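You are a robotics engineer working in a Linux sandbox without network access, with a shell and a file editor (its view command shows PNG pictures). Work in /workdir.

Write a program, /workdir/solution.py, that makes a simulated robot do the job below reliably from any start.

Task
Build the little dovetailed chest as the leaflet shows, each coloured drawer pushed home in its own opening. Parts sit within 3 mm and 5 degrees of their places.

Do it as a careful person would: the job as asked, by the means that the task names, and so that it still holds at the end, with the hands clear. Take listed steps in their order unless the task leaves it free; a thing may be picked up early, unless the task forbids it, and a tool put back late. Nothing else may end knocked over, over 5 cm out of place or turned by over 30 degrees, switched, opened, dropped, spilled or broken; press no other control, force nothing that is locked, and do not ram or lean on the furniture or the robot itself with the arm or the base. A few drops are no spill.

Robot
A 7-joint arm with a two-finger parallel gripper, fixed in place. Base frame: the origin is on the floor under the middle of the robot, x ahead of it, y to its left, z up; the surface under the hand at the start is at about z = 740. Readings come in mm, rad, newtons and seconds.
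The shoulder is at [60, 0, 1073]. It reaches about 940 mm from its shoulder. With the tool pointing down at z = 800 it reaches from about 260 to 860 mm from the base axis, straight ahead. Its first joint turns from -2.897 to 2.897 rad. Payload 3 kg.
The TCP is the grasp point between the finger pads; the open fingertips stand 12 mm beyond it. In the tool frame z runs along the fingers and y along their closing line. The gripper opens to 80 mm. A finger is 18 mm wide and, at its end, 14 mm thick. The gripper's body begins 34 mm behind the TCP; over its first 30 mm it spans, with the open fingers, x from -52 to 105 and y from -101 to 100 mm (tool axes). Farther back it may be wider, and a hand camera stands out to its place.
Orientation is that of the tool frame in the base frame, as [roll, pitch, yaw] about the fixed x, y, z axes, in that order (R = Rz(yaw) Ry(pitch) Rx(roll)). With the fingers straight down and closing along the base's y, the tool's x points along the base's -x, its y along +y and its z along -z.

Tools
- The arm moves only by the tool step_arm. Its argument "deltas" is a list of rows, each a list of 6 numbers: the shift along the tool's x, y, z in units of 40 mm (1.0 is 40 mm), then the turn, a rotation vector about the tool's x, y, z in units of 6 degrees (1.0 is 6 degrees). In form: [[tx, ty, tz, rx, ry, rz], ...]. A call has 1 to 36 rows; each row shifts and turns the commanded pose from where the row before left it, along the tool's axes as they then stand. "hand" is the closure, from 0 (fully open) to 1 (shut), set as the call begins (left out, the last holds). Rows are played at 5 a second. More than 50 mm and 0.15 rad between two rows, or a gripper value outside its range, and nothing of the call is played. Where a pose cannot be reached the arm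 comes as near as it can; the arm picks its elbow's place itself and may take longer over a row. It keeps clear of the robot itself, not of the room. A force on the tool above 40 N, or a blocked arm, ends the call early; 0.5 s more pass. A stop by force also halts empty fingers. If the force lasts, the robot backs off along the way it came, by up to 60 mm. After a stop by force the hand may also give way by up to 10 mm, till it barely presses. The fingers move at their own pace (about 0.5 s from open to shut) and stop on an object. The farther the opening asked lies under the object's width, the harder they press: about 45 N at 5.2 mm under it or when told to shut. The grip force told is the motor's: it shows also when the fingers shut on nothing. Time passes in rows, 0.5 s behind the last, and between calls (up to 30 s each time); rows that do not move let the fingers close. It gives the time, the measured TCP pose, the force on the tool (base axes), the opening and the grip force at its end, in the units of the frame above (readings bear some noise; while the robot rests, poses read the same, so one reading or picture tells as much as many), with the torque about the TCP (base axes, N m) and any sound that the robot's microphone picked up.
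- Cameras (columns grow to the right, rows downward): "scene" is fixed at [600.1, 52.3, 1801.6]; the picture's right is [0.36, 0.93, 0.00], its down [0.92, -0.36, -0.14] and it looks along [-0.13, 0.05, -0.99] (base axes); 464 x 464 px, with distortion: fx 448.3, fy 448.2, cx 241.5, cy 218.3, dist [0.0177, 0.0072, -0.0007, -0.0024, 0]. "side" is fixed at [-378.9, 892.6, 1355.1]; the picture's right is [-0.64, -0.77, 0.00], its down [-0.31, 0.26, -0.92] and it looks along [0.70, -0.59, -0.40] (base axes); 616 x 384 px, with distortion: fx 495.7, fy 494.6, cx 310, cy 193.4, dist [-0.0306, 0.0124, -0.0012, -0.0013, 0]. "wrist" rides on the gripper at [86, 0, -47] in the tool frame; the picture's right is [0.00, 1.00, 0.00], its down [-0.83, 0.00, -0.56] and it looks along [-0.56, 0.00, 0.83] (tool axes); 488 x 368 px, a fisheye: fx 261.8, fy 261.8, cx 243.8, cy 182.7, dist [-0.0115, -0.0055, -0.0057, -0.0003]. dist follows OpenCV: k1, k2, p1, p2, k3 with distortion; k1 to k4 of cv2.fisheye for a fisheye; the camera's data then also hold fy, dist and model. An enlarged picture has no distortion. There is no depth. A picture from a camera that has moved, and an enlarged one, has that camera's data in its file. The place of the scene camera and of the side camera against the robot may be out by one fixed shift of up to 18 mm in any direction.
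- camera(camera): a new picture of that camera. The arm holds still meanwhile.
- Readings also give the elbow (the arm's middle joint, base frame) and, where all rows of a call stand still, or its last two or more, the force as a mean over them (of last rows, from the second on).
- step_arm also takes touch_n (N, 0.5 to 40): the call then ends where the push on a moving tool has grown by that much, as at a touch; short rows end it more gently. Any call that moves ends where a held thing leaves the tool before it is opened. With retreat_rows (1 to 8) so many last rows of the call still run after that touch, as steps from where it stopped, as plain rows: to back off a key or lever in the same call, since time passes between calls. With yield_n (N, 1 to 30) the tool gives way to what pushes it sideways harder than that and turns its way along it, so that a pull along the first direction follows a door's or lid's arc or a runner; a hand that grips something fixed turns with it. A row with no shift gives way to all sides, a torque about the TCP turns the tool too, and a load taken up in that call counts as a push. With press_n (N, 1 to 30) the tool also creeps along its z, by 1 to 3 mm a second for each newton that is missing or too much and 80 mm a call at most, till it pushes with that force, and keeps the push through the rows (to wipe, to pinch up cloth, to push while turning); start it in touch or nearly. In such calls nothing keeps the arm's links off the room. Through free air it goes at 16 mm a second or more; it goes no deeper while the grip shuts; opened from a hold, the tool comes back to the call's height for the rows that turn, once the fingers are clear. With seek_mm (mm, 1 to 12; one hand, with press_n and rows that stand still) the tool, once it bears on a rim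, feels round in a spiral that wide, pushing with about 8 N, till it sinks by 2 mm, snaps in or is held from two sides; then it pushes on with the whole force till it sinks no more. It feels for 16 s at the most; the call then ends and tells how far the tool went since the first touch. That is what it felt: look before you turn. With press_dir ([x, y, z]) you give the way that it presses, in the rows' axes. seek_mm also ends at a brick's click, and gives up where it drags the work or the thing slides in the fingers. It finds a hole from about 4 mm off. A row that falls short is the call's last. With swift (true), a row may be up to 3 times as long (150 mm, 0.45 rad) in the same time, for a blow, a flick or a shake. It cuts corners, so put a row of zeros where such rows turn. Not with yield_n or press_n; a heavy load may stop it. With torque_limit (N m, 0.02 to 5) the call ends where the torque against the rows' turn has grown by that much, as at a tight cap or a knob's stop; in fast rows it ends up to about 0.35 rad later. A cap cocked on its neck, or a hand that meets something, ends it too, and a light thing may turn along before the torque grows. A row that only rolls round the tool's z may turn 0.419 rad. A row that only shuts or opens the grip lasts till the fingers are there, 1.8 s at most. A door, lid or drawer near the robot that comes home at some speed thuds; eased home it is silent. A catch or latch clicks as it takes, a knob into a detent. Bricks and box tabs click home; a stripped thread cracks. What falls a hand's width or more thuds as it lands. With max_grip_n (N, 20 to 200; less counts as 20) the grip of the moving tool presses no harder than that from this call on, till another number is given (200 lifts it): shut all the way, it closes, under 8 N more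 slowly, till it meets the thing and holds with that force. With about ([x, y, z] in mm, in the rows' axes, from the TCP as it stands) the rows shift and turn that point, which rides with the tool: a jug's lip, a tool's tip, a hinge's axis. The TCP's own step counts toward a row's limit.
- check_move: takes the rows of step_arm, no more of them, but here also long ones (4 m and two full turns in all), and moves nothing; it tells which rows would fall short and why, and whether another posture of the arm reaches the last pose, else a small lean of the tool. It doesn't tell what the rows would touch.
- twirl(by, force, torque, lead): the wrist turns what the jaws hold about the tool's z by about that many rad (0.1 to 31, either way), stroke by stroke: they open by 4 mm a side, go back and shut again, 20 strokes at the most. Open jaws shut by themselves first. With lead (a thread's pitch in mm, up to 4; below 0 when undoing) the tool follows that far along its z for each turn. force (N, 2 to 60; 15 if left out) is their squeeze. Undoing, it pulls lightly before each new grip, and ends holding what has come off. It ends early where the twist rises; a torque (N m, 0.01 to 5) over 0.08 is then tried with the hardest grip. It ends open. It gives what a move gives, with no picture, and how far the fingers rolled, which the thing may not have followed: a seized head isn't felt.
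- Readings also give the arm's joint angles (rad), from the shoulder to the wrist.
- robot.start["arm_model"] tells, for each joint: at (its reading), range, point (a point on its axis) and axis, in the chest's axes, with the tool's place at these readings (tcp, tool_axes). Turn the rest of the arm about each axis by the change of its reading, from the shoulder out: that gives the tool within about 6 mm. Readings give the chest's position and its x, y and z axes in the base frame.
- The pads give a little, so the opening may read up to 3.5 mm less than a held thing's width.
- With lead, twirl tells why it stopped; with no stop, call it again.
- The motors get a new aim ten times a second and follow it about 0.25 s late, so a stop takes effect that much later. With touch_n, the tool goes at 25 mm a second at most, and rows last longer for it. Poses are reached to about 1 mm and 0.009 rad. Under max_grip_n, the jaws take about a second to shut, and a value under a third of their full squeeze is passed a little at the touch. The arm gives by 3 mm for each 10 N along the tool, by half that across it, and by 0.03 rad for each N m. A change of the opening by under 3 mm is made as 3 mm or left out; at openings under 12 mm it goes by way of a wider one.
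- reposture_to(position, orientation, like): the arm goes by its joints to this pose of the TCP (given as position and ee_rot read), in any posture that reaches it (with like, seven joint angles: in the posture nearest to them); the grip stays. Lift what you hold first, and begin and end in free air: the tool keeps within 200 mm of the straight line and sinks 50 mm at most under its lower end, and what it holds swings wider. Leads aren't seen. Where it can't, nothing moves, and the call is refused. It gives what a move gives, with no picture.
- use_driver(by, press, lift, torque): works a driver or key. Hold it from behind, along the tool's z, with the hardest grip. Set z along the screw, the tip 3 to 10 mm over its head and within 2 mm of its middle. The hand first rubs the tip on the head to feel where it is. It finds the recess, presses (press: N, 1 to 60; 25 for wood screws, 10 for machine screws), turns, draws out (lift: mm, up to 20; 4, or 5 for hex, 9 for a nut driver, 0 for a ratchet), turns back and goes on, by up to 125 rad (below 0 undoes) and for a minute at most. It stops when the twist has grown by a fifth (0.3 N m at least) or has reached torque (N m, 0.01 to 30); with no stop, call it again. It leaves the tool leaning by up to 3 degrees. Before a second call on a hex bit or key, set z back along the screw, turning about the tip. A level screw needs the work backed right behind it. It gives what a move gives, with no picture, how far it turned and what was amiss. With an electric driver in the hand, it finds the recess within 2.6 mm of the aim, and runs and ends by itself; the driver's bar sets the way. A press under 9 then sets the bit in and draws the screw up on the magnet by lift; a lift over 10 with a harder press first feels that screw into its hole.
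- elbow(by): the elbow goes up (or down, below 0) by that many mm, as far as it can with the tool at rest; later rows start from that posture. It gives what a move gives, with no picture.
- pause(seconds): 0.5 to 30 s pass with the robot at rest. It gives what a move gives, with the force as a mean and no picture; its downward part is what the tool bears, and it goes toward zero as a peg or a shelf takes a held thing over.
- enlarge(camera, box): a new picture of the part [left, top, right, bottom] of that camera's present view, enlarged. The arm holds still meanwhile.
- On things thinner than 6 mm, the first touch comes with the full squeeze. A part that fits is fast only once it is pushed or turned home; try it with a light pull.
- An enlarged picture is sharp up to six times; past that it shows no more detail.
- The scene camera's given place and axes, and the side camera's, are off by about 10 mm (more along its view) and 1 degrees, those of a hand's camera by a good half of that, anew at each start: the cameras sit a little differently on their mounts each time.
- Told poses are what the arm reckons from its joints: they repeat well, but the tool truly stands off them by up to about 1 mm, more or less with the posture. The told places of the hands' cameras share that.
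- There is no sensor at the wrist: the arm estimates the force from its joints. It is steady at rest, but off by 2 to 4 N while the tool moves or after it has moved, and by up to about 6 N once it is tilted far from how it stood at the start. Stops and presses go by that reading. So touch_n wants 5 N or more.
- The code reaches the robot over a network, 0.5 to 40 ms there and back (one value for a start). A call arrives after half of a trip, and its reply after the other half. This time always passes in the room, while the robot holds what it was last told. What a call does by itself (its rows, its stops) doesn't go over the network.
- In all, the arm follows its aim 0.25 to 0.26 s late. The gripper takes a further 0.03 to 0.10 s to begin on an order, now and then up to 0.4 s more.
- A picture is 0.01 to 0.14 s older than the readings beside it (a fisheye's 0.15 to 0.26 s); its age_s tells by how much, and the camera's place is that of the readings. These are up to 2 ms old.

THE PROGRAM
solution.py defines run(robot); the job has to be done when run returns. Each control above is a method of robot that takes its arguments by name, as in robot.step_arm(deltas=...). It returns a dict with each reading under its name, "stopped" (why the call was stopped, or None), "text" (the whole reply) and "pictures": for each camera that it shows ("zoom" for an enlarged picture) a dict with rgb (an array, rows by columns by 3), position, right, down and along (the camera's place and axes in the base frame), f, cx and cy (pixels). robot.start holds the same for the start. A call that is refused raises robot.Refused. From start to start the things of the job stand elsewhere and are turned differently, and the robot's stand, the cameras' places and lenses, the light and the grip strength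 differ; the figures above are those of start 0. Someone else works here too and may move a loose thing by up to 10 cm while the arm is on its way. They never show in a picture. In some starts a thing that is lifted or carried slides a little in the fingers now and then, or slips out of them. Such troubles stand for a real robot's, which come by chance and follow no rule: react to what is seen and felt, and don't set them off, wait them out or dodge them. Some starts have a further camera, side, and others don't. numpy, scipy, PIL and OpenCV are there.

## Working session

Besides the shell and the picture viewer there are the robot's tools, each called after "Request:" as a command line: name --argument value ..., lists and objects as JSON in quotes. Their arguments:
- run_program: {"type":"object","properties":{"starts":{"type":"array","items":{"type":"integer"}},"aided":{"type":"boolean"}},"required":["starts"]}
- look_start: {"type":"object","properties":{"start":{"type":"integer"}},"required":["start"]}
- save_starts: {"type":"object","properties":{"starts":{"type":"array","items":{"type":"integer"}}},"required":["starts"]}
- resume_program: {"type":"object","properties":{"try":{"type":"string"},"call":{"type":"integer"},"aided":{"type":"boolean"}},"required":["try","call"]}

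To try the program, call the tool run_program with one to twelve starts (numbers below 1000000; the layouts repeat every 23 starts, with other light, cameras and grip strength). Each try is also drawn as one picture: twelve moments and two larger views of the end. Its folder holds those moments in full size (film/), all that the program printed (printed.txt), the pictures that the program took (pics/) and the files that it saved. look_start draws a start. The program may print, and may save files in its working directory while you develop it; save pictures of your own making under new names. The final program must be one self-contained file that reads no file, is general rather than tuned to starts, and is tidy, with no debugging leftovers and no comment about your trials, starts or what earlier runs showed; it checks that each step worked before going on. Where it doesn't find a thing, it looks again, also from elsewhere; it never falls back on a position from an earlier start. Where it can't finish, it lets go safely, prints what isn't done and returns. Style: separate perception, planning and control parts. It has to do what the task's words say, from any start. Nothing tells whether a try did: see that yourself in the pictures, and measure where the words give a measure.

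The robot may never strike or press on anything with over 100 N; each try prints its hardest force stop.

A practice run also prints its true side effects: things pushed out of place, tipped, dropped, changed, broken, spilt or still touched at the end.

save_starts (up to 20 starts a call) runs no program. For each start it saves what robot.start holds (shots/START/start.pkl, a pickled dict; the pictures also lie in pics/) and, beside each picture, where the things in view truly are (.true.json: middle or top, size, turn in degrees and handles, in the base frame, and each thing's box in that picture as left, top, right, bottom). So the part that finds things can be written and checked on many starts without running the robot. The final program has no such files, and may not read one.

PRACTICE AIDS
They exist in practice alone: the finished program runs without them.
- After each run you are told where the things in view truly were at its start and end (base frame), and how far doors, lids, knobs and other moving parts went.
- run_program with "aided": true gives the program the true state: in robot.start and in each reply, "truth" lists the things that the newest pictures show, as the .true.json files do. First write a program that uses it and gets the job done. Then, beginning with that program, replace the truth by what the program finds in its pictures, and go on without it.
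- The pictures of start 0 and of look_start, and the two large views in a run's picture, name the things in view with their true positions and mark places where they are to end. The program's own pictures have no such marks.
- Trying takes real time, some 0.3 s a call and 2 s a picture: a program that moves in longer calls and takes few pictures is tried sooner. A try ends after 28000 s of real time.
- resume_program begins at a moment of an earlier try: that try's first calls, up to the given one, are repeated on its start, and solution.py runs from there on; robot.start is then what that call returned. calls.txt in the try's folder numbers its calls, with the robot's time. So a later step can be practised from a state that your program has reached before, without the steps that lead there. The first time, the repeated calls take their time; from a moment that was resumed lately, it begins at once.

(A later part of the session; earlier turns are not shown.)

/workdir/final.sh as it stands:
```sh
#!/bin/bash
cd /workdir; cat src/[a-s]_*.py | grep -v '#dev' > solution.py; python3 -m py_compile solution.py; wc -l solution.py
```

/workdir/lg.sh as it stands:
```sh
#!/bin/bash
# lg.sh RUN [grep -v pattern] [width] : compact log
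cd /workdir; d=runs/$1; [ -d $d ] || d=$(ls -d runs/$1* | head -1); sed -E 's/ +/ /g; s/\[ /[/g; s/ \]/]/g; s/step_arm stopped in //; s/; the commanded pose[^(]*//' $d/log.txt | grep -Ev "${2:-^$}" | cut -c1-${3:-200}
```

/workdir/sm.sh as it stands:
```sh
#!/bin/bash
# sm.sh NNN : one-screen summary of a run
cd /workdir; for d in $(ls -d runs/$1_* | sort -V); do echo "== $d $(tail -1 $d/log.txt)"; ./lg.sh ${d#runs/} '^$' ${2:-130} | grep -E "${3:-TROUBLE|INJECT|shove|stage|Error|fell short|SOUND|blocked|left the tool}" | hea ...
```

Request:
run_program --starts '[15077,50011,50012,50013,50014,50015,50016,50017,50018,50019,50020,50021]'

```text
start 15077: the program ran to its end; ended at 2338 s after 1553 calls; force stops 0; side effects: none; picture: runs/046_start15077/film.png
truly, at the start (base frame, mm): chest base middle [422.0, 607.0, 753.0], turned -96.0 degrees; chest side middle [171.0, 849.0, 803.0], turned 138.0 degrees; chest side middle [219.0, 806.0, 803.0], turned -42.0 degrees; chest back panel middle [147.0, 748.0, 791.0], turned -42.0 degrees; chest divider middle [178.0, 602.0, 772.0], turned -42.0 degrees; chest shelf middle [67.0, 661.0, 772.0], turned -45.0 degrees; chest top middle [272.0, 719.0, 768.0], turned 48.0 degrees; red brad drawer middle [667.0, 374.0, 769.0], turned -10.0 degrees; yellow brad drawer middle [477.0, 308.0, 769.0], turned 163.0 degrees; blue brad drawer middle [612.0, 257.0, 769.0], turned -69.0 degrees; green brad drawer middle [569.0, 516.0, 767.0], turned 31.0 degrees; drawer board middle [546.0, 355.0, 745.0], turned -33.0 degrees
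truly, at the end (base frame, mm): chest base middle [659.0, 650.0, 753.0], turned -102.0 degrees; chest side middle [672.0, 715.0, 806.0], turned 78.0 degrees; chest side middle [646.0, 586.0, 806.0], turned -102.0 degrees; chest back panel middle [697.0, 642.0, 806.0], turned 78.0 degrees; chest divider middle [654.0, 651.0, 782.0], turned 79.0 degrees; chest shelf middle [654.0, 651.0, 824.0], turned 78.0 degrees; chest top middle [659.0, 650.0, 863.0], turned -102.0 degrees; red brad drawer middle [395.0, 479.0, 788.0], turned -71.0 degrees; yellow brad drawer middle [489.0, 301.0, 769.0], turned 153.0 degrees; blue brad drawer middle [615.0, 228.0, 768.0], turned -77.0 degrees; green brad drawer middle [629.0, 493.0, 764.0], turned 48.0 degrees; drawer board middle [564.0, 336.0, 745.0], turned -42.0 degrees
<run_path>.Trouble: the chest cannot be moved

start 50011: the program ran to its end; ended at 714 s after 400 calls; force stops 0; side effects: chest red is still touched; picture: runs/046_start50011/film.png
truly, at the start (base frame, mm): chest base middle [375.0, 512.0, 753.0], turned 74.0 degrees; chest side middle [222.0, 833.0, 803.0], turned 122.0 degrees; chest side middle [256.0, 778.0, 803.0], turned -58.0 degrees; chest back panel middle [171.0, 742.0, 791.0], turned -58.0 degrees; chest divider middle [160.0, 594.0, 772.0], turned -58.0 degrees; chest shelf middle [96.0, 695.0, 772.0], turned -58.0 degrees; chest top middle [330.0, 688.0, 768.0], turned 46.0 degrees; red brad drawer middle [702.0, 351.0, 769.0], turned -80.0 degrees; yellow brad drawer middle [466.0, 297.0, 769.0], turned 174.0 degrees; blue brad drawer middle [560.0, 162.0, 769.0], turned 136.0 degrees; green brad drawer middle [618.0, 463.0, 766.0], turned 135.0 degrees
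truly, at the end (base frame, mm): chest base middle [291.0, 537.0, 753.0], turned 46.0 degrees; chest side middle [245.0, 489.0, 806.0], turned -134.0 degrees; chest side middle [337.0, 584.0, 806.0], turned 46.0 degrees; chest back panel middle [263.0, 564.0, 806.0], turned -134.0 degrees; chest divider middle [297.0, 536.0, 782.0], turned -134.0 degrees; chest shelf middle [294.0, 533.0, 824.0], turned -134.0 degrees; chest top middle [291.0, 537.0, 863.0], turned 46.0 degrees; red brad drawer middle [353.0, 431.0, 784.0], turned 45.0 degrees; yellow brad drawer middle [466.0, 297.0, 769.0], turned 174.0 degrees; blue brad drawer middle [560.0, 162.0, 769.0], turned 136.0 degrees; green brad drawer middle [618.0, 463.0, 766.0], turned 135.0 degrees; drawer board middle [589.0, 291.0, 745.0], turned -42.0 degrees; carcase board middle [195.0, 707.0, 751.0], turned -57.0 degrees; lorry chassis middle [465.0, 504.0, 417.0], turned -45.0 degrees; chest leaflet middle [588.0, 778.0, 873.0], turned -44.0 degrees
KeyError: 'divider'

start 50012: the program ran to its end; ended at 835 s after 468 calls; force stops 0; side effects: none; picture: runs/046_start50012/film.png
truly, at the start (base frame, mm): chest base middle [590.0, -219.0, 753.0], turned -27.0 degrees; chest side middle [866.0, 52.0, 803.0], turned 40.0 degrees; chest side middle [817.0, 11.0, 803.0], turned -140.0 degrees; chest back panel middle [769.0, 90.0, 791.0], turned -140.0 degrees; chest divider middle [620.0, 79.0, 772.0], turned -140.0 degrees; chest shelf middle [748.0, 219.0, 772.0], turned 24.0 degrees; chest top middle [746.0, -93.0, 768.0], turned 119.0 degrees; red brad drawer middle [367.0, -451.0, 769.0], turned 172.0 degrees; yellow brad drawer middle [264.0, -193.0, 766.0], turned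 126.0 degrees; blue brad drawer middle [210.0, -360.0, 766.0], turned 14.0 degrees; green brad drawer middle [428.0, -330.0, 769.0], turned -135.0 degrees; drawer board middle [344.0, -320.0, 745.0], turned -135.0 degrees
truly, at the end (base frame, mm): chest base middle [560.0, -132.0, 753.0], turned 2.0 degrees; chest side middle [494.0, -134.0, 806.0], turned -178.0 degrees; chest side middle [626.0, -130.0, 806.0], turned 2.0 degrees; chest back panel middle [559.0, -92.0, 806.0], turned -178.0 degrees; chest divider middle [561.0, -137.0, 782.0], turned -178.0 degrees; chest shelf middle [560.0, -136.0, 824.0], turned 2.0 degrees; chest top middle [561.0, -132.0, 864.0], turned 2.0 degrees; red brad drawer middle [530.0, -144.0, 784.0], turned 2.0 degrees; yellow brad drawer middle [593.0, -142.0, 784.0], turned 2.0 degrees; blue brad drawer middle [529.0, -144.0, 827.0], turned 2.0 degrees; green brad drawer middle [592.0, -142.0, 827.0], turned 2.0 degrees; chest leaflet middle [796.0, -342.0, 873.0], turned -138.0 degrees; drawer board middle [344.0, -320.0, 745.0], turned -135.0 degrees; carcase board middle [736.0, 60.0, 751.0], turned -140.0 degrees

start 50013: the program ran to its end; ended at 922 s after 539 calls; force stops 0; side effects: none; picture: runs/046_start50013/film.png
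truly, at the start (base frame, mm): chest base middle [371.0, 499.0, 753.0], turned -119.0 degrees; chest side middle [168.0, 830.0, 803.0], turned 127.0 degrees; chest side middle [206.0, 779.0, 803.0], turned -53.0 degrees; chest back panel middle [123.0, 736.0, 791.0], turned -53.0 degrees; chest divider middle [125.0, 587.0, 772.0], turned -53.0 degrees; chest shelf middle [22.0, 721.0, 772.0], turned -100.0 degrees; chest top middle [290.0, 719.0, 768.0], turned 52.0 degrees; red brad drawer middle [609.0, 320.0, 769.0], turned -45.0 degrees; yellow brad drawer middle [429.0, 285.0, 769.0], turned -132.0 degrees; blue brad drawer middle [555.0, 209.0, 769.0], turned 146.0 degrees; green brad drawer middle [560.0, 419.0, 769.0], turned -109.0 degrees; carcase board middle [152.0, 701.0, 751.0], turned -53.0 degrees
truly, at the end (base frame, mm): chest base middle [330.0, 529.0, 753.0], turned 90.0 degrees; chest side middle [330.0, 463.0, 806.0], turned -90.0 degrees; chest side middle [329.0, 595.0, 806.0], turned 90.0 degrees; chest back panel middle [290.0, 528.0, 806.0], turned -90.0 degrees; chest divider middle [335.0, 529.0, 782.0], turned -90.0 degrees; chest shelf middle [334.0, 529.0, 824.0], turned -90.0 degrees; chest top middle [330.0, 529.0, 863.0], turned 90.0 degrees; red brad drawer middle [341.0, 498.0, 784.0], turned 90.0 degrees; yellow brad drawer middle [341.0, 560.0, 784.0], turned 90.0 degrees; blue brad drawer middle [341.0, 497.0, 827.0], turned 90.0 degrees; green brad drawer middle [341.0, 561.0, 827.0], turned 90.0 degrees; chest leaflet middle [517.0, 819.0, 873.0], turned -44.0 degrees; drawer board middle [525.0, 311.0, 745.0], turned -45.0 degrees; carcase board middle [152.0, 701.0, 751.0], turned -53.0 degrees

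start 50014: the program ran to its end; ended at 1027 s after 557 calls; force stops 0; side effects: none; picture: runs/046_start50014/film.png
truly, at the start (base frame, mm): chest base middle [422.0, 607.0, 753.0], turned -96.0 degrees; chest side middle [171.0, 849.0, 803.0], turned 138.0 degrees; chest side middle [219.0, 806.0, 803.0], turned -42.0 degrees; chest back panel middle [146.0, 748.0, 791.0], turned -42.0 degrees; chest divider middle [178.0, 602.0, 772.0], turned -42.0 degrees; chest shelf middle [67.0, 661.0, 772.0], turned -45.0 degrees; chest top middle [272.0, 719.0, 768.0], turned 48.0 degrees; red brad drawer middle [667.0, 374.0, 769.0], turned -10.0 degrees; yellow brad drawer middle [477.0, 308.0, 769.0], turned 163.0 degrees; blue brad drawer middle [612.0, 257.0, 769.0], turned -69.0 degrees; green brad drawer middle [569.0, 516.0, 767.0], turned 31.0 degrees; drawer board middle [546.0, 355.0, 745.0], turned -33.0 degrees
truly, at the end (base frame, mm): chest base middle [423.0, 607.0, 753.0], turned -96.0 degrees; chest side middle [430.0, 673.0, 806.0], turned 84.0 degrees; chest side middle [417.0, 541.0, 806.0], turned -96.0 degrees; chest back panel middle [463.0, 603.0, 806.0], turned 84.0 degrees; chest divider middle [419.0, 607.0, 782.0], turned -96.0 degrees; chest shelf middle [419.0, 608.0, 824.0], turned 84.0 degrees; chest top middle [424.0, 608.0, 864.0], turned -96.0 degrees; red brad drawer middle [415.0, 639.0, 784.0], turned -96.0 degrees; yellow brad drawer middle [409.0, 577.0, 784.0], turned -96.0 degrees; blue brad drawer middle [416.0, 640.0, 827.0], turned -96.0 degrees; green brad drawer middle [409.0, 577.0, 827.0], turned -96.0 degrees; carcase board middle [181.0, 719.0, 751.0], turned -42.0 degrees;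 chest leaflet middle [566.0, 830.0, 873.0], turned -44.0 degrees; drawer board middle [546.0, 355.0, 745.0], turned -33.0 degrees

start 50015: the program ran to its end; ended at 908 s after 469 calls; force stops 0; side effects: none; picture: runs/046_start50015/film.png
truly, at the start (base frame, mm): chest base middle [374.0, 571.0, 753.0], turned -69.0 degrees; chest side middle [108.0, 846.0, 803.0], turned 134.0 degrees; chest side middle [153.0, 800.0, 803.0], turned -46.0 degrees; chest back panel middle [76.0, 747.0, 791.0], turned -46.0 degrees; chest divider middle [97.0, 599.0, 772.0], turned -46.0 degrees; chest shelf middle [-9.0, 693.0, 772.0], turned -45.0 degrees; chest top middle [200.0, 709.0, 768.0], turned 44.0 degrees; red brad drawer middle [578.0, 307.0, 769.0], turned 68.0 degrees; yellow brad drawer middle [406.0, 345.0, 769.0], turned -80.0 degrees; blue brad drawer middle [487.0, 214.0, 769.0], turned -152.0 degrees; green brad drawer middle [522.0, 484.0, 769.0], turned 62.0 degrees
truly, at the end (base frame, mm): chest base middle [347.0, 597.0, 753.0], turned -100.0 degrees; chest side middle [358.0, 662.0, 806.0], turned 80.0 degrees; chest side middle [335.0, 532.0, 806.0], turned -100.0 degrees; chest back panel middle [386.0, 591.0, 806.0], turned 80.0 degrees; chest divider middle [342.0, 598.0, 782.0], turned 80.0 degrees; chest shelf middle [343.0, 598.0, 824.0], turned 80.0 degrees; chest top middle [347.0, 597.0, 864.0], turned -100.0 degrees; red brad drawer middle [341.0, 630.0, 784.0], turned -100.0 degrees; yellow brad drawer middle [330.0, 569.0, 784.0], turned -100.0 degrees; blue brad drawer middle [341.0, 631.0, 827.0], turned -100.0 degrees; green brad drawer middle [330.0, 569.0, 827.0], turned -100.0 degrees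; carcase board middle [109.0, 716.0, 751.0], turned -46.0 degrees; chest leaflet middle [591.0, 684.0, 873.0], turned -38.0 degrees; drawer board middle [520.0, 340.0, 745.0], turned -33.0 degrees

start 50016: the program ran to its end; ended at 1198 s after 627 calls; force stops 0; side effects: none; picture: runs/046_start50016/film.png
truly, at the start (base frame, mm): chest base middle [568.0, 257.0, 753.0], turned 17.0 degrees; chest side middle [588.0, 605.0, 803.0], turned 72.0 degrees; chest side middle [568.0, 544.0, 803.0], turned -108.0 degrees; chest back panel middle [486.0, 587.0, 791.0], turned -108.0 degrees; chest divider middle [364.0, 501.0, 772.0], turned -108.0 degrees; chest shelf middle [409.0, 682.0, 772.0], turned -44.0 degrees; chest top middle [509.0, 460.0, 768.0], turned -18.0 degrees; red brad drawer middle [527.0, -26.0, 769.0], turned -86.0 degrees; yellow brad drawer middle [364.0, 108.0, 769.0], turned 163.0 degrees; blue brad drawer middle [318.0, -52.0, 767.0], turned 167.0 degrees; green brad drawer middle [552.0, 93.0, 769.0], turned -74.0 degrees
truly, at the end (base frame, mm): chest base middle [568.0, 255.0, 753.0], turned -117.0 degrees; chest side middle [598.0, 314.0, 806.0], turned 63.0 degrees; chest side middle [538.0, 196.0, 806.0], turned -117.0 degrees; chest back panel middle [603.0, 237.0, 806.0], turned 63.0 degrees; chest divider middle [563.0, 257.0, 782.0], turned 63.0 degrees; chest shelf middle [564.0, 257.0, 824.0], turned 63.0 degrees; chest top middle [568.0, 255.0, 863.0], turned 63.0 degrees; red brad drawer middle [572.0, 288.0, 784.0], turned -117.0 degrees; yellow brad drawer middle [543.0, 232.0, 784.0], turned -117.0 degrees; blue brad drawer middle [572.0, 289.0, 827.0], turned -117.0 degrees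; green brad drawer middle [543.0, 232.0, 827.0], turned -117.0 degrees; drawer board middle [458.0, 21.0, 745.0], turned -86.0 degrees; chest leaflet middle [804.0, 323.0, 873.0], turned -87.0 degrees; carcase board middle [473.0, 544.0, 751.0], turned -108.0 degrees

start 50017: the program ran to its end; ended at 1006 s after 516 calls; force stops 0; side effects: none; picture: runs/046_start50017/film.png
truly, at the start (base frame, mm): chest base middle [485.0, 222.0, 753.0], turned -170.0 degrees; chest side middle [546.0, 580.0, 803.0], turned 103.0 degrees; chest side middle [560.0, 518.0, 803.0], turned -77.0 degrees; chest back panel middle [467.0, 512.0, 791.0], turned -77.0 degrees; chest divider middle [408.0, 376.0, 772.0], turned -77.0 degrees; chest shelf middle [382.0, 492.0, 772.0], turned -77.0 degrees; chest top middle [553.0, 416.0, 768.0], turned 13.0 degrees; red brad drawer middle [571.0, -181.0, 769.0], turned 163.0 degrees; yellow brad drawer middle [438.0, 22.0, 769.0], turned 3.0 degrees; blue brad drawer middle [383.0, -123.0, 769.0], turned -162.0 degrees; green brad drawer middle [601.0, -51.0, 769.0], turned 151.0 degrees; drawer board middle [461.0, -88.0, 745.0], turned -106.0 degrees
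truly, at the end (base frame, mm): chest base middle [479.0, 190.0, 753.0], turned 116.0 degrees; chest side middle [508.0, 131.0, 806.0], turned -64.0 degrees; chest side middle [449.0, 249.0, 806.0], turned 117.0 degrees; chest back panel middle [444.0, 172.0, 806.0], turned -63.0 degrees; chest divider middle [484.0, 192.0, 782.0], turned -64.0 degrees; chest shelf middle [483.0, 192.0, 824.0], turned -63.0 degrees; chest top middle [479.0, 190.0, 864.0], turned 117.0 degrees; red brad drawer middle [504.0, 166.0, 784.0], turned 116.0 degrees; yellow brad drawer middle [475.0, 223.0, 784.0], turned 116.0 degrees; blue brad drawer middle [503.0, 167.0, 827.0], turned 116.0 degrees; green brad drawer middle [475.0, 223.0, 827.0], turned 117.0 degrees; chest leaflet middle [808.0, 210.0, 873.0], turned -98.0 degrees; carcase board middle [479.0, 469.0, 751.0], turned -77.0 degrees; drawer board middle [461.0, -88.0, 745.0], turned -106.0 degrees

start 50018: the program ran to its end; ended at 1159 s after 603 calls; force stops 0; side effects: none; picture: runs/046_start50018/film.png
truly, at the start (base frame, mm): chest base middle [710.0, 96.0, 753.0], turned 51.0 degrees; chest side middle [710.0, 491.0, 803.0], turned 90.0 degrees; chest side middle [710.0, 427.0, 803.0], turned -90.0 degrees; chest back panel middle [618.0, 442.0, 791.0], turned -90.0 degrees; chest divider middle [530.0, 322.0, 772.0], turned -90.0 degrees; chest shelf middle [517.0, 535.0, 771.0], turned 37.0 degrees; chest top middle [743.0, 299.0, 768.0], turned 56.0 degrees; red brad drawer middle [722.0, -230.0, 769.0], turned 15.0 degrees; yellow brad drawer middle [472.0, -12.0, 765.0], turned -130.0 degrees; blue brad drawer middle [493.0, -237.0, 769.0], turned 119.0 degrees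; green brad drawer middle [618.0, -173.0, 769.0], turned -139.0 degrees; carcase board middle [620.0, 397.0, 751.0], turned -90.0 degrees
truly, at the end (base frame, mm): chest base middle [709.0, 100.0, 753.0], turned 6.0 degrees; chest side middle [643.0, 93.0, 806.0], turned -174.0 degrees; chest side middle [775.0, 108.0, 806.0], turned 7.0 degrees; chest back panel middle [705.0, 139.0, 806.0], turned -174.0 degrees; chest divider middle [709.0, 95.0, 782.0], turned -174.0 degrees; chest shelf middle [710.0, 96.0, 824.0], turned -174.0 degrees; chest top middle [710.0, 100.0, 864.0], turned 6.0 degrees; red brad drawer middle [679.0, 85.0, 784.0], turned 6.0 degrees; yellow brad drawer middle [741.0, 92.0, 784.0], turned 6.0 degrees; blue brad drawer middle [678.0, 85.0, 827.0], turned 6.0 degrees; green brad drawer middle [743.0, 92.0, 827.0], turned 6.0 degrees; chest leaflet middle [956.0, 87.0, 873.0], turned -88.0 degrees; drawer board middle [620.0, -133.0, 745.0], turned -90.0 degrees; carcase board middle [620.0, 397.0, 751.0], turned -90.0 degrees

start 50019: the program ran to its end; ended at 1070 s after 590 calls; force stops 0; side effects: none; picture: runs/046_start50019/film.png
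truly, at the start (base frame, mm): chest base middle [565.0, 307.0, 753.0], turned 53.0 degrees; chest side middle [555.0, 644.0, 803.0], turned 88.0 degrees; chest side middle [553.0, 580.0, 803.0], turned -92.0 degrees; chest back panel middle [461.0, 598.0, 791.0], turned -92.0 degrees; chest divider middle [370.0, 481.0, 772.0], turned -92.0 degrees; chest shelf middle [365.0, 645.0, 772.0], turned -20.0 degrees; chest top middle [520.0, 483.0, 768.0], turned -2.0 degrees; red brad drawer middle [558.0, 9.0, 769.0], turned -159.0 degrees; yellow brad drawer middle [447.0, 38.0, 769.0], turned -161.0 degrees; blue brad drawer middle [406.0, -86.0, 769.0], turned 113.0 degrees; green brad drawer middle [576.0, 140.0, 766.0], turned -106.0 degrees; carcase board middle [462.0, 553.0, 751.0], turned -92.0 degrees
truly, at the end (base frame, mm): chest base middle [453.0, 227.0, 753.0], turned 93.0 degrees; chest side middle [456.0, 162.0, 806.0], turned -87.0 degrees; chest side middle [450.0, 294.0, 806.0], turned 93.0 degrees; chest back panel middle [414.0, 226.0, 806.0], turned -87.0 degrees; chest divider middle [459.0, 228.0, 782.0], turned -87.0 degrees; chest shelf middle [458.0, 228.0, 824.0], turned -87.0 degrees; chest top middle [453.0, 228.0, 864.0], turned -87.0 degrees; red brad drawer middle [469.0, 197.0, 784.0], turned 93.0 degrees; yellow brad drawer middle [463.0, 260.0, 784.0], turned 93.0 degrees; blue brad drawer middle [466.0, 196.0, 827.0], turned 93.0 degrees; green brad drawer middle [463.0, 260.0, 827.0], turned 93.0 degrees; chest leaflet middle [800.0, 318.0, 873.0], turned -94.0 degrees; drawer board middle [453.0, 16.0, 745.0], turned -88.0 degrees; carcase board middle [462.0, 553.0, 751.0], turned -92.0 degrees

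start 50020: the program ran to its end; ended at 741 s after 465 calls; force stops 0; side effects: none; picture: runs/046_start50020/film.png
truly, at the start (base frame, mm): chest base middle [428.0, 504.0, 753.0], turned -9.0 degrees; chest side middle [202.0, 789.0, 803.0], turned 119.0 degrees; chest side middle [234.0, 733.0, 803.0], turned -61.0 degrees; chest back panel middle [146.0, 701.0, 791.0], turned -61.0 degrees; chest divider middle [128.0, 553.0, 772.0], turned -61.0 degrees; chest shelf middle [40.0, 699.0, 772.0], turned 84.0 degrees; chest top middle [284.0, 644.0, 768.0], turned 25.0 degrees; red brad drawer middle [616.0, 284.0, 769.0], turned -45.0 degrees; yellow brad drawer middle [397.0, 261.0, 769.0], turned -28.0 degrees; blue brad drawer middle [536.0, 108.0, 767.0], turned -146.0 degrees; green brad drawer middle [504.0, 314.0, 769.0], turned 69.0 degrees; carcase board middle [170.0, 663.0, 751.0], turned -61.0 degrees
truly, at the end (base frame, mm): chest base middle [429.0, 534.0, 753.0], turned 50.0 degrees; chest side middle [386.0, 483.0, 806.0], turned -130.0 degrees; chest side middle [471.0, 585.0, 806.0], turned 50.0 degrees; chest back panel middle [398.0, 559.0, 806.0], turned -130.0 degrees; chest divider middle [433.0, 531.0, 782.0], turned -130.0 degrees; chest shelf middle [432.0, 531.0, 824.0], turned 50.0 degrees; chest top middle [429.0, 534.0, 864.0], turned 50.0 degrees; red brad drawer middle [417.0, 502.0, 784.0], turned 50.0 degrees; yellow brad drawer middle [458.0, 551.0, 784.0], turned 50.0 degrees; blue brad drawer middle [417.0, 502.0, 827.0], turned 50.0 degrees; green brad drawer middle [457.0, 550.0, 827.0], turned 50.0 degrees; chest leaflet middle [588.0, 728.0, 873.0], turned -44.0 degrees; drawer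 board middle [532.0, 274.0, 745.0], turned -45.0 degrees; carcase board middle [170.0, 663.0, 751.0], turned -61.0 degrees

start 50021: the program ran to its end; ended at 833 s after 497 calls; force stops 0; side effects: none; picture: runs/046_start50021/film.png
truly, at the start (base frame, mm): chest base middle [576.0, 62.0, 753.0], turned 174.0 degrees; chest side middle [544.0, 453.0, 803.0], turned 99.0 degrees; chest side middle [554.0, 390.0, 803.0], turned -81.0 degrees; chest back panel middle [461.0, 391.0, 791.0], turned -81.0 degrees; chest divider middle [392.0, 259.0, 772.0], turned -81.0 degrees; chest shelf middle [347.0, 469.0, 770.0], turned 8.0 degrees; chest top middle [589.0, 262.0, 768.0], turned -67.0 degrees; red brad drawer middle [603.0, -290.0, 769.0], turned -179.0 degrees; yellow brad drawer middle [329.0, -258.0, 768.0], turned 122.0 degrees; blue brad drawer middle [490.0, -244.0, 769.0], turned -63.0 degrees; green brad drawer middle [544.0, -145.0, 769.0], turned -93.0 degrees; carcase board middle [469.0, 347.0, 751.0], turned -81.0 degrees
truly, at the end (base frame, mm): chest base middle [510.0, 66.0, 753.0], turned 54.0 degrees; chest side middle [471.0, 12.0, 806.0], turned -126.0 degrees; chest side middle [549.0, 119.0, 806.0], turned 54.0 degrees; chest back panel middle [478.0, 89.0, 806.0], turned -126.0 degrees; chest divider middle [514.0, 63.0, 782.0], turned -126.0 degrees; chest shelf middle [513.0, 63.0, 824.0], turned 54.0 degrees; chest top middle [510.0, 66.0, 863.0], turned -126.0 degrees; red brad drawer middle [501.0, 34.0, 784.0], turned 54.0 degrees; yellow brad drawer middle [538.0, 85.0, 784.0], turned 54.0 degrees; blue brad drawer middle [500.0, 33.0, 827.0], turned 54.0 degrees; green brad drawer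 middle [537.0, 84.0, 827.0], turned 54.0 degrees; chest leaflet middle [832.0, 81.0, 873.0], turned -86.0 degrees; drawer board middle [475.0, -193.0, 745.0], turned -93.0 degrees; carcase board middle [469.0, 347.0, 751.0], turned -81.0 degrees
```

```bash
cd /workdir && ./final.sh; ./sm.sh 046 100 'TROUBLE|shove|Error|fell short|blocked|slid \[' 8
```

```text
2862 solution.py
== runs/046_start15077 [1553 2338s] cpu 806.29 MB 258
[294 541s] slid [-0.14 0.1 0.86 0.02 4. -0.1]
[388 649s] TROUBLE the red does not go in
[422 725s] slid [-0.4 0.09 0.12 0.11 3.15 0.17]
[506 821s] TROUBLE the red does not go in
[538 883s] slid [0.44 0.09 1. 0.16 3.38 -0.04]
[649 1002s] TROUBLE the red does not go in
[680 1055s] slid [-0.55 0.01 1.64 -0.05 3.85 0.39]
[759 1140s] TROUBLE the red does not go in
== runs/046_start50011 [400 714s] cpu 303.31 MB 258
[299 502s] slid [-0.38 -0.09 1.51 -0.52 4.33 -1.08]
[352 568s] TROUBLE the chest does not look as it should
KeyError: 'divider'
== runs/046_start50012 [468 835s] cpu 325.81 MB 250
== runs/046_start50013 [539 922s] cpu 364.98 MB 262
[402 653s] TROUBLE the part has slipped out of the fingers
[473 791s] TROUBLE the part has slipped out of the fingers
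== runs/046_start50014 [557 1027s] cpu 390.29 MB 245
[167 341s] slid [4. -0.38 -2. -0.55 1.01 0.23]
[167 341s] TROUBLE the divider has slid in the fingers
== runs/046_start50015 [469 908s] cpu 372.31 MB 237
[246 522s] TROUBLE the top does not look as it did
== runs/046_start50016 [627 1198s] cpu 539.73 MB 256
[225 405s] TROUBLE the part has slipped out of the fingers
[256 505s] TROUBLE the part has slipped out of the fingers
[322 658s] TROUBLE the part has slipped out of the fingers
[390 790s] fell short True (378.86 31.84) [-0.37 0.32 0.38 2.71 0.47 -0.19 -0.57]
[392 796s] fell short True (522.93 71.08) [-0.07 -0.18 0.01 2.1 -0. 1.23 -0.78]
[394 800s] fell short True (522.82 71.08) [-0.07 -0.18 0.01 2.1 -0. 1.23 -0.78]
[396 804s] TROUBLE the arm finds no way
== runs/046_start50017 [516 1006s] cpu 361.01 MB 239
[388 714s] TROUBLE the blue does not look as it did
[399 742s] TROUBLE the blue is not where it was
== runs/046_start50018 [603 1159s] cpu 506.88 MB 258
[58 182s] TROUBLE the part has slipped out of the fingers
[91 282s] slid [-0.07 0.09 -18.97 0.24 0.13 -0.01]
[251 518s] TROUBLE the part has slipped out of the fingers
[464 886s] TROUBLE the blue does not look as it did
[474 904s] TROUBLE the blue is not where it was
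== runs/046_start50019 [590 1070s] cpu 404.16 MB 242
[365 643s] slid [1.76 0.04 -0.56 -0.01 -6.56 0.01]
[396 687s] TROUBLE the chest does not look as it should
== runs/046_start50020 [465 740s] cpu 275.04 MB 236
== runs/046_start50021 [497 833s] cpu 319.10 MB 239
```

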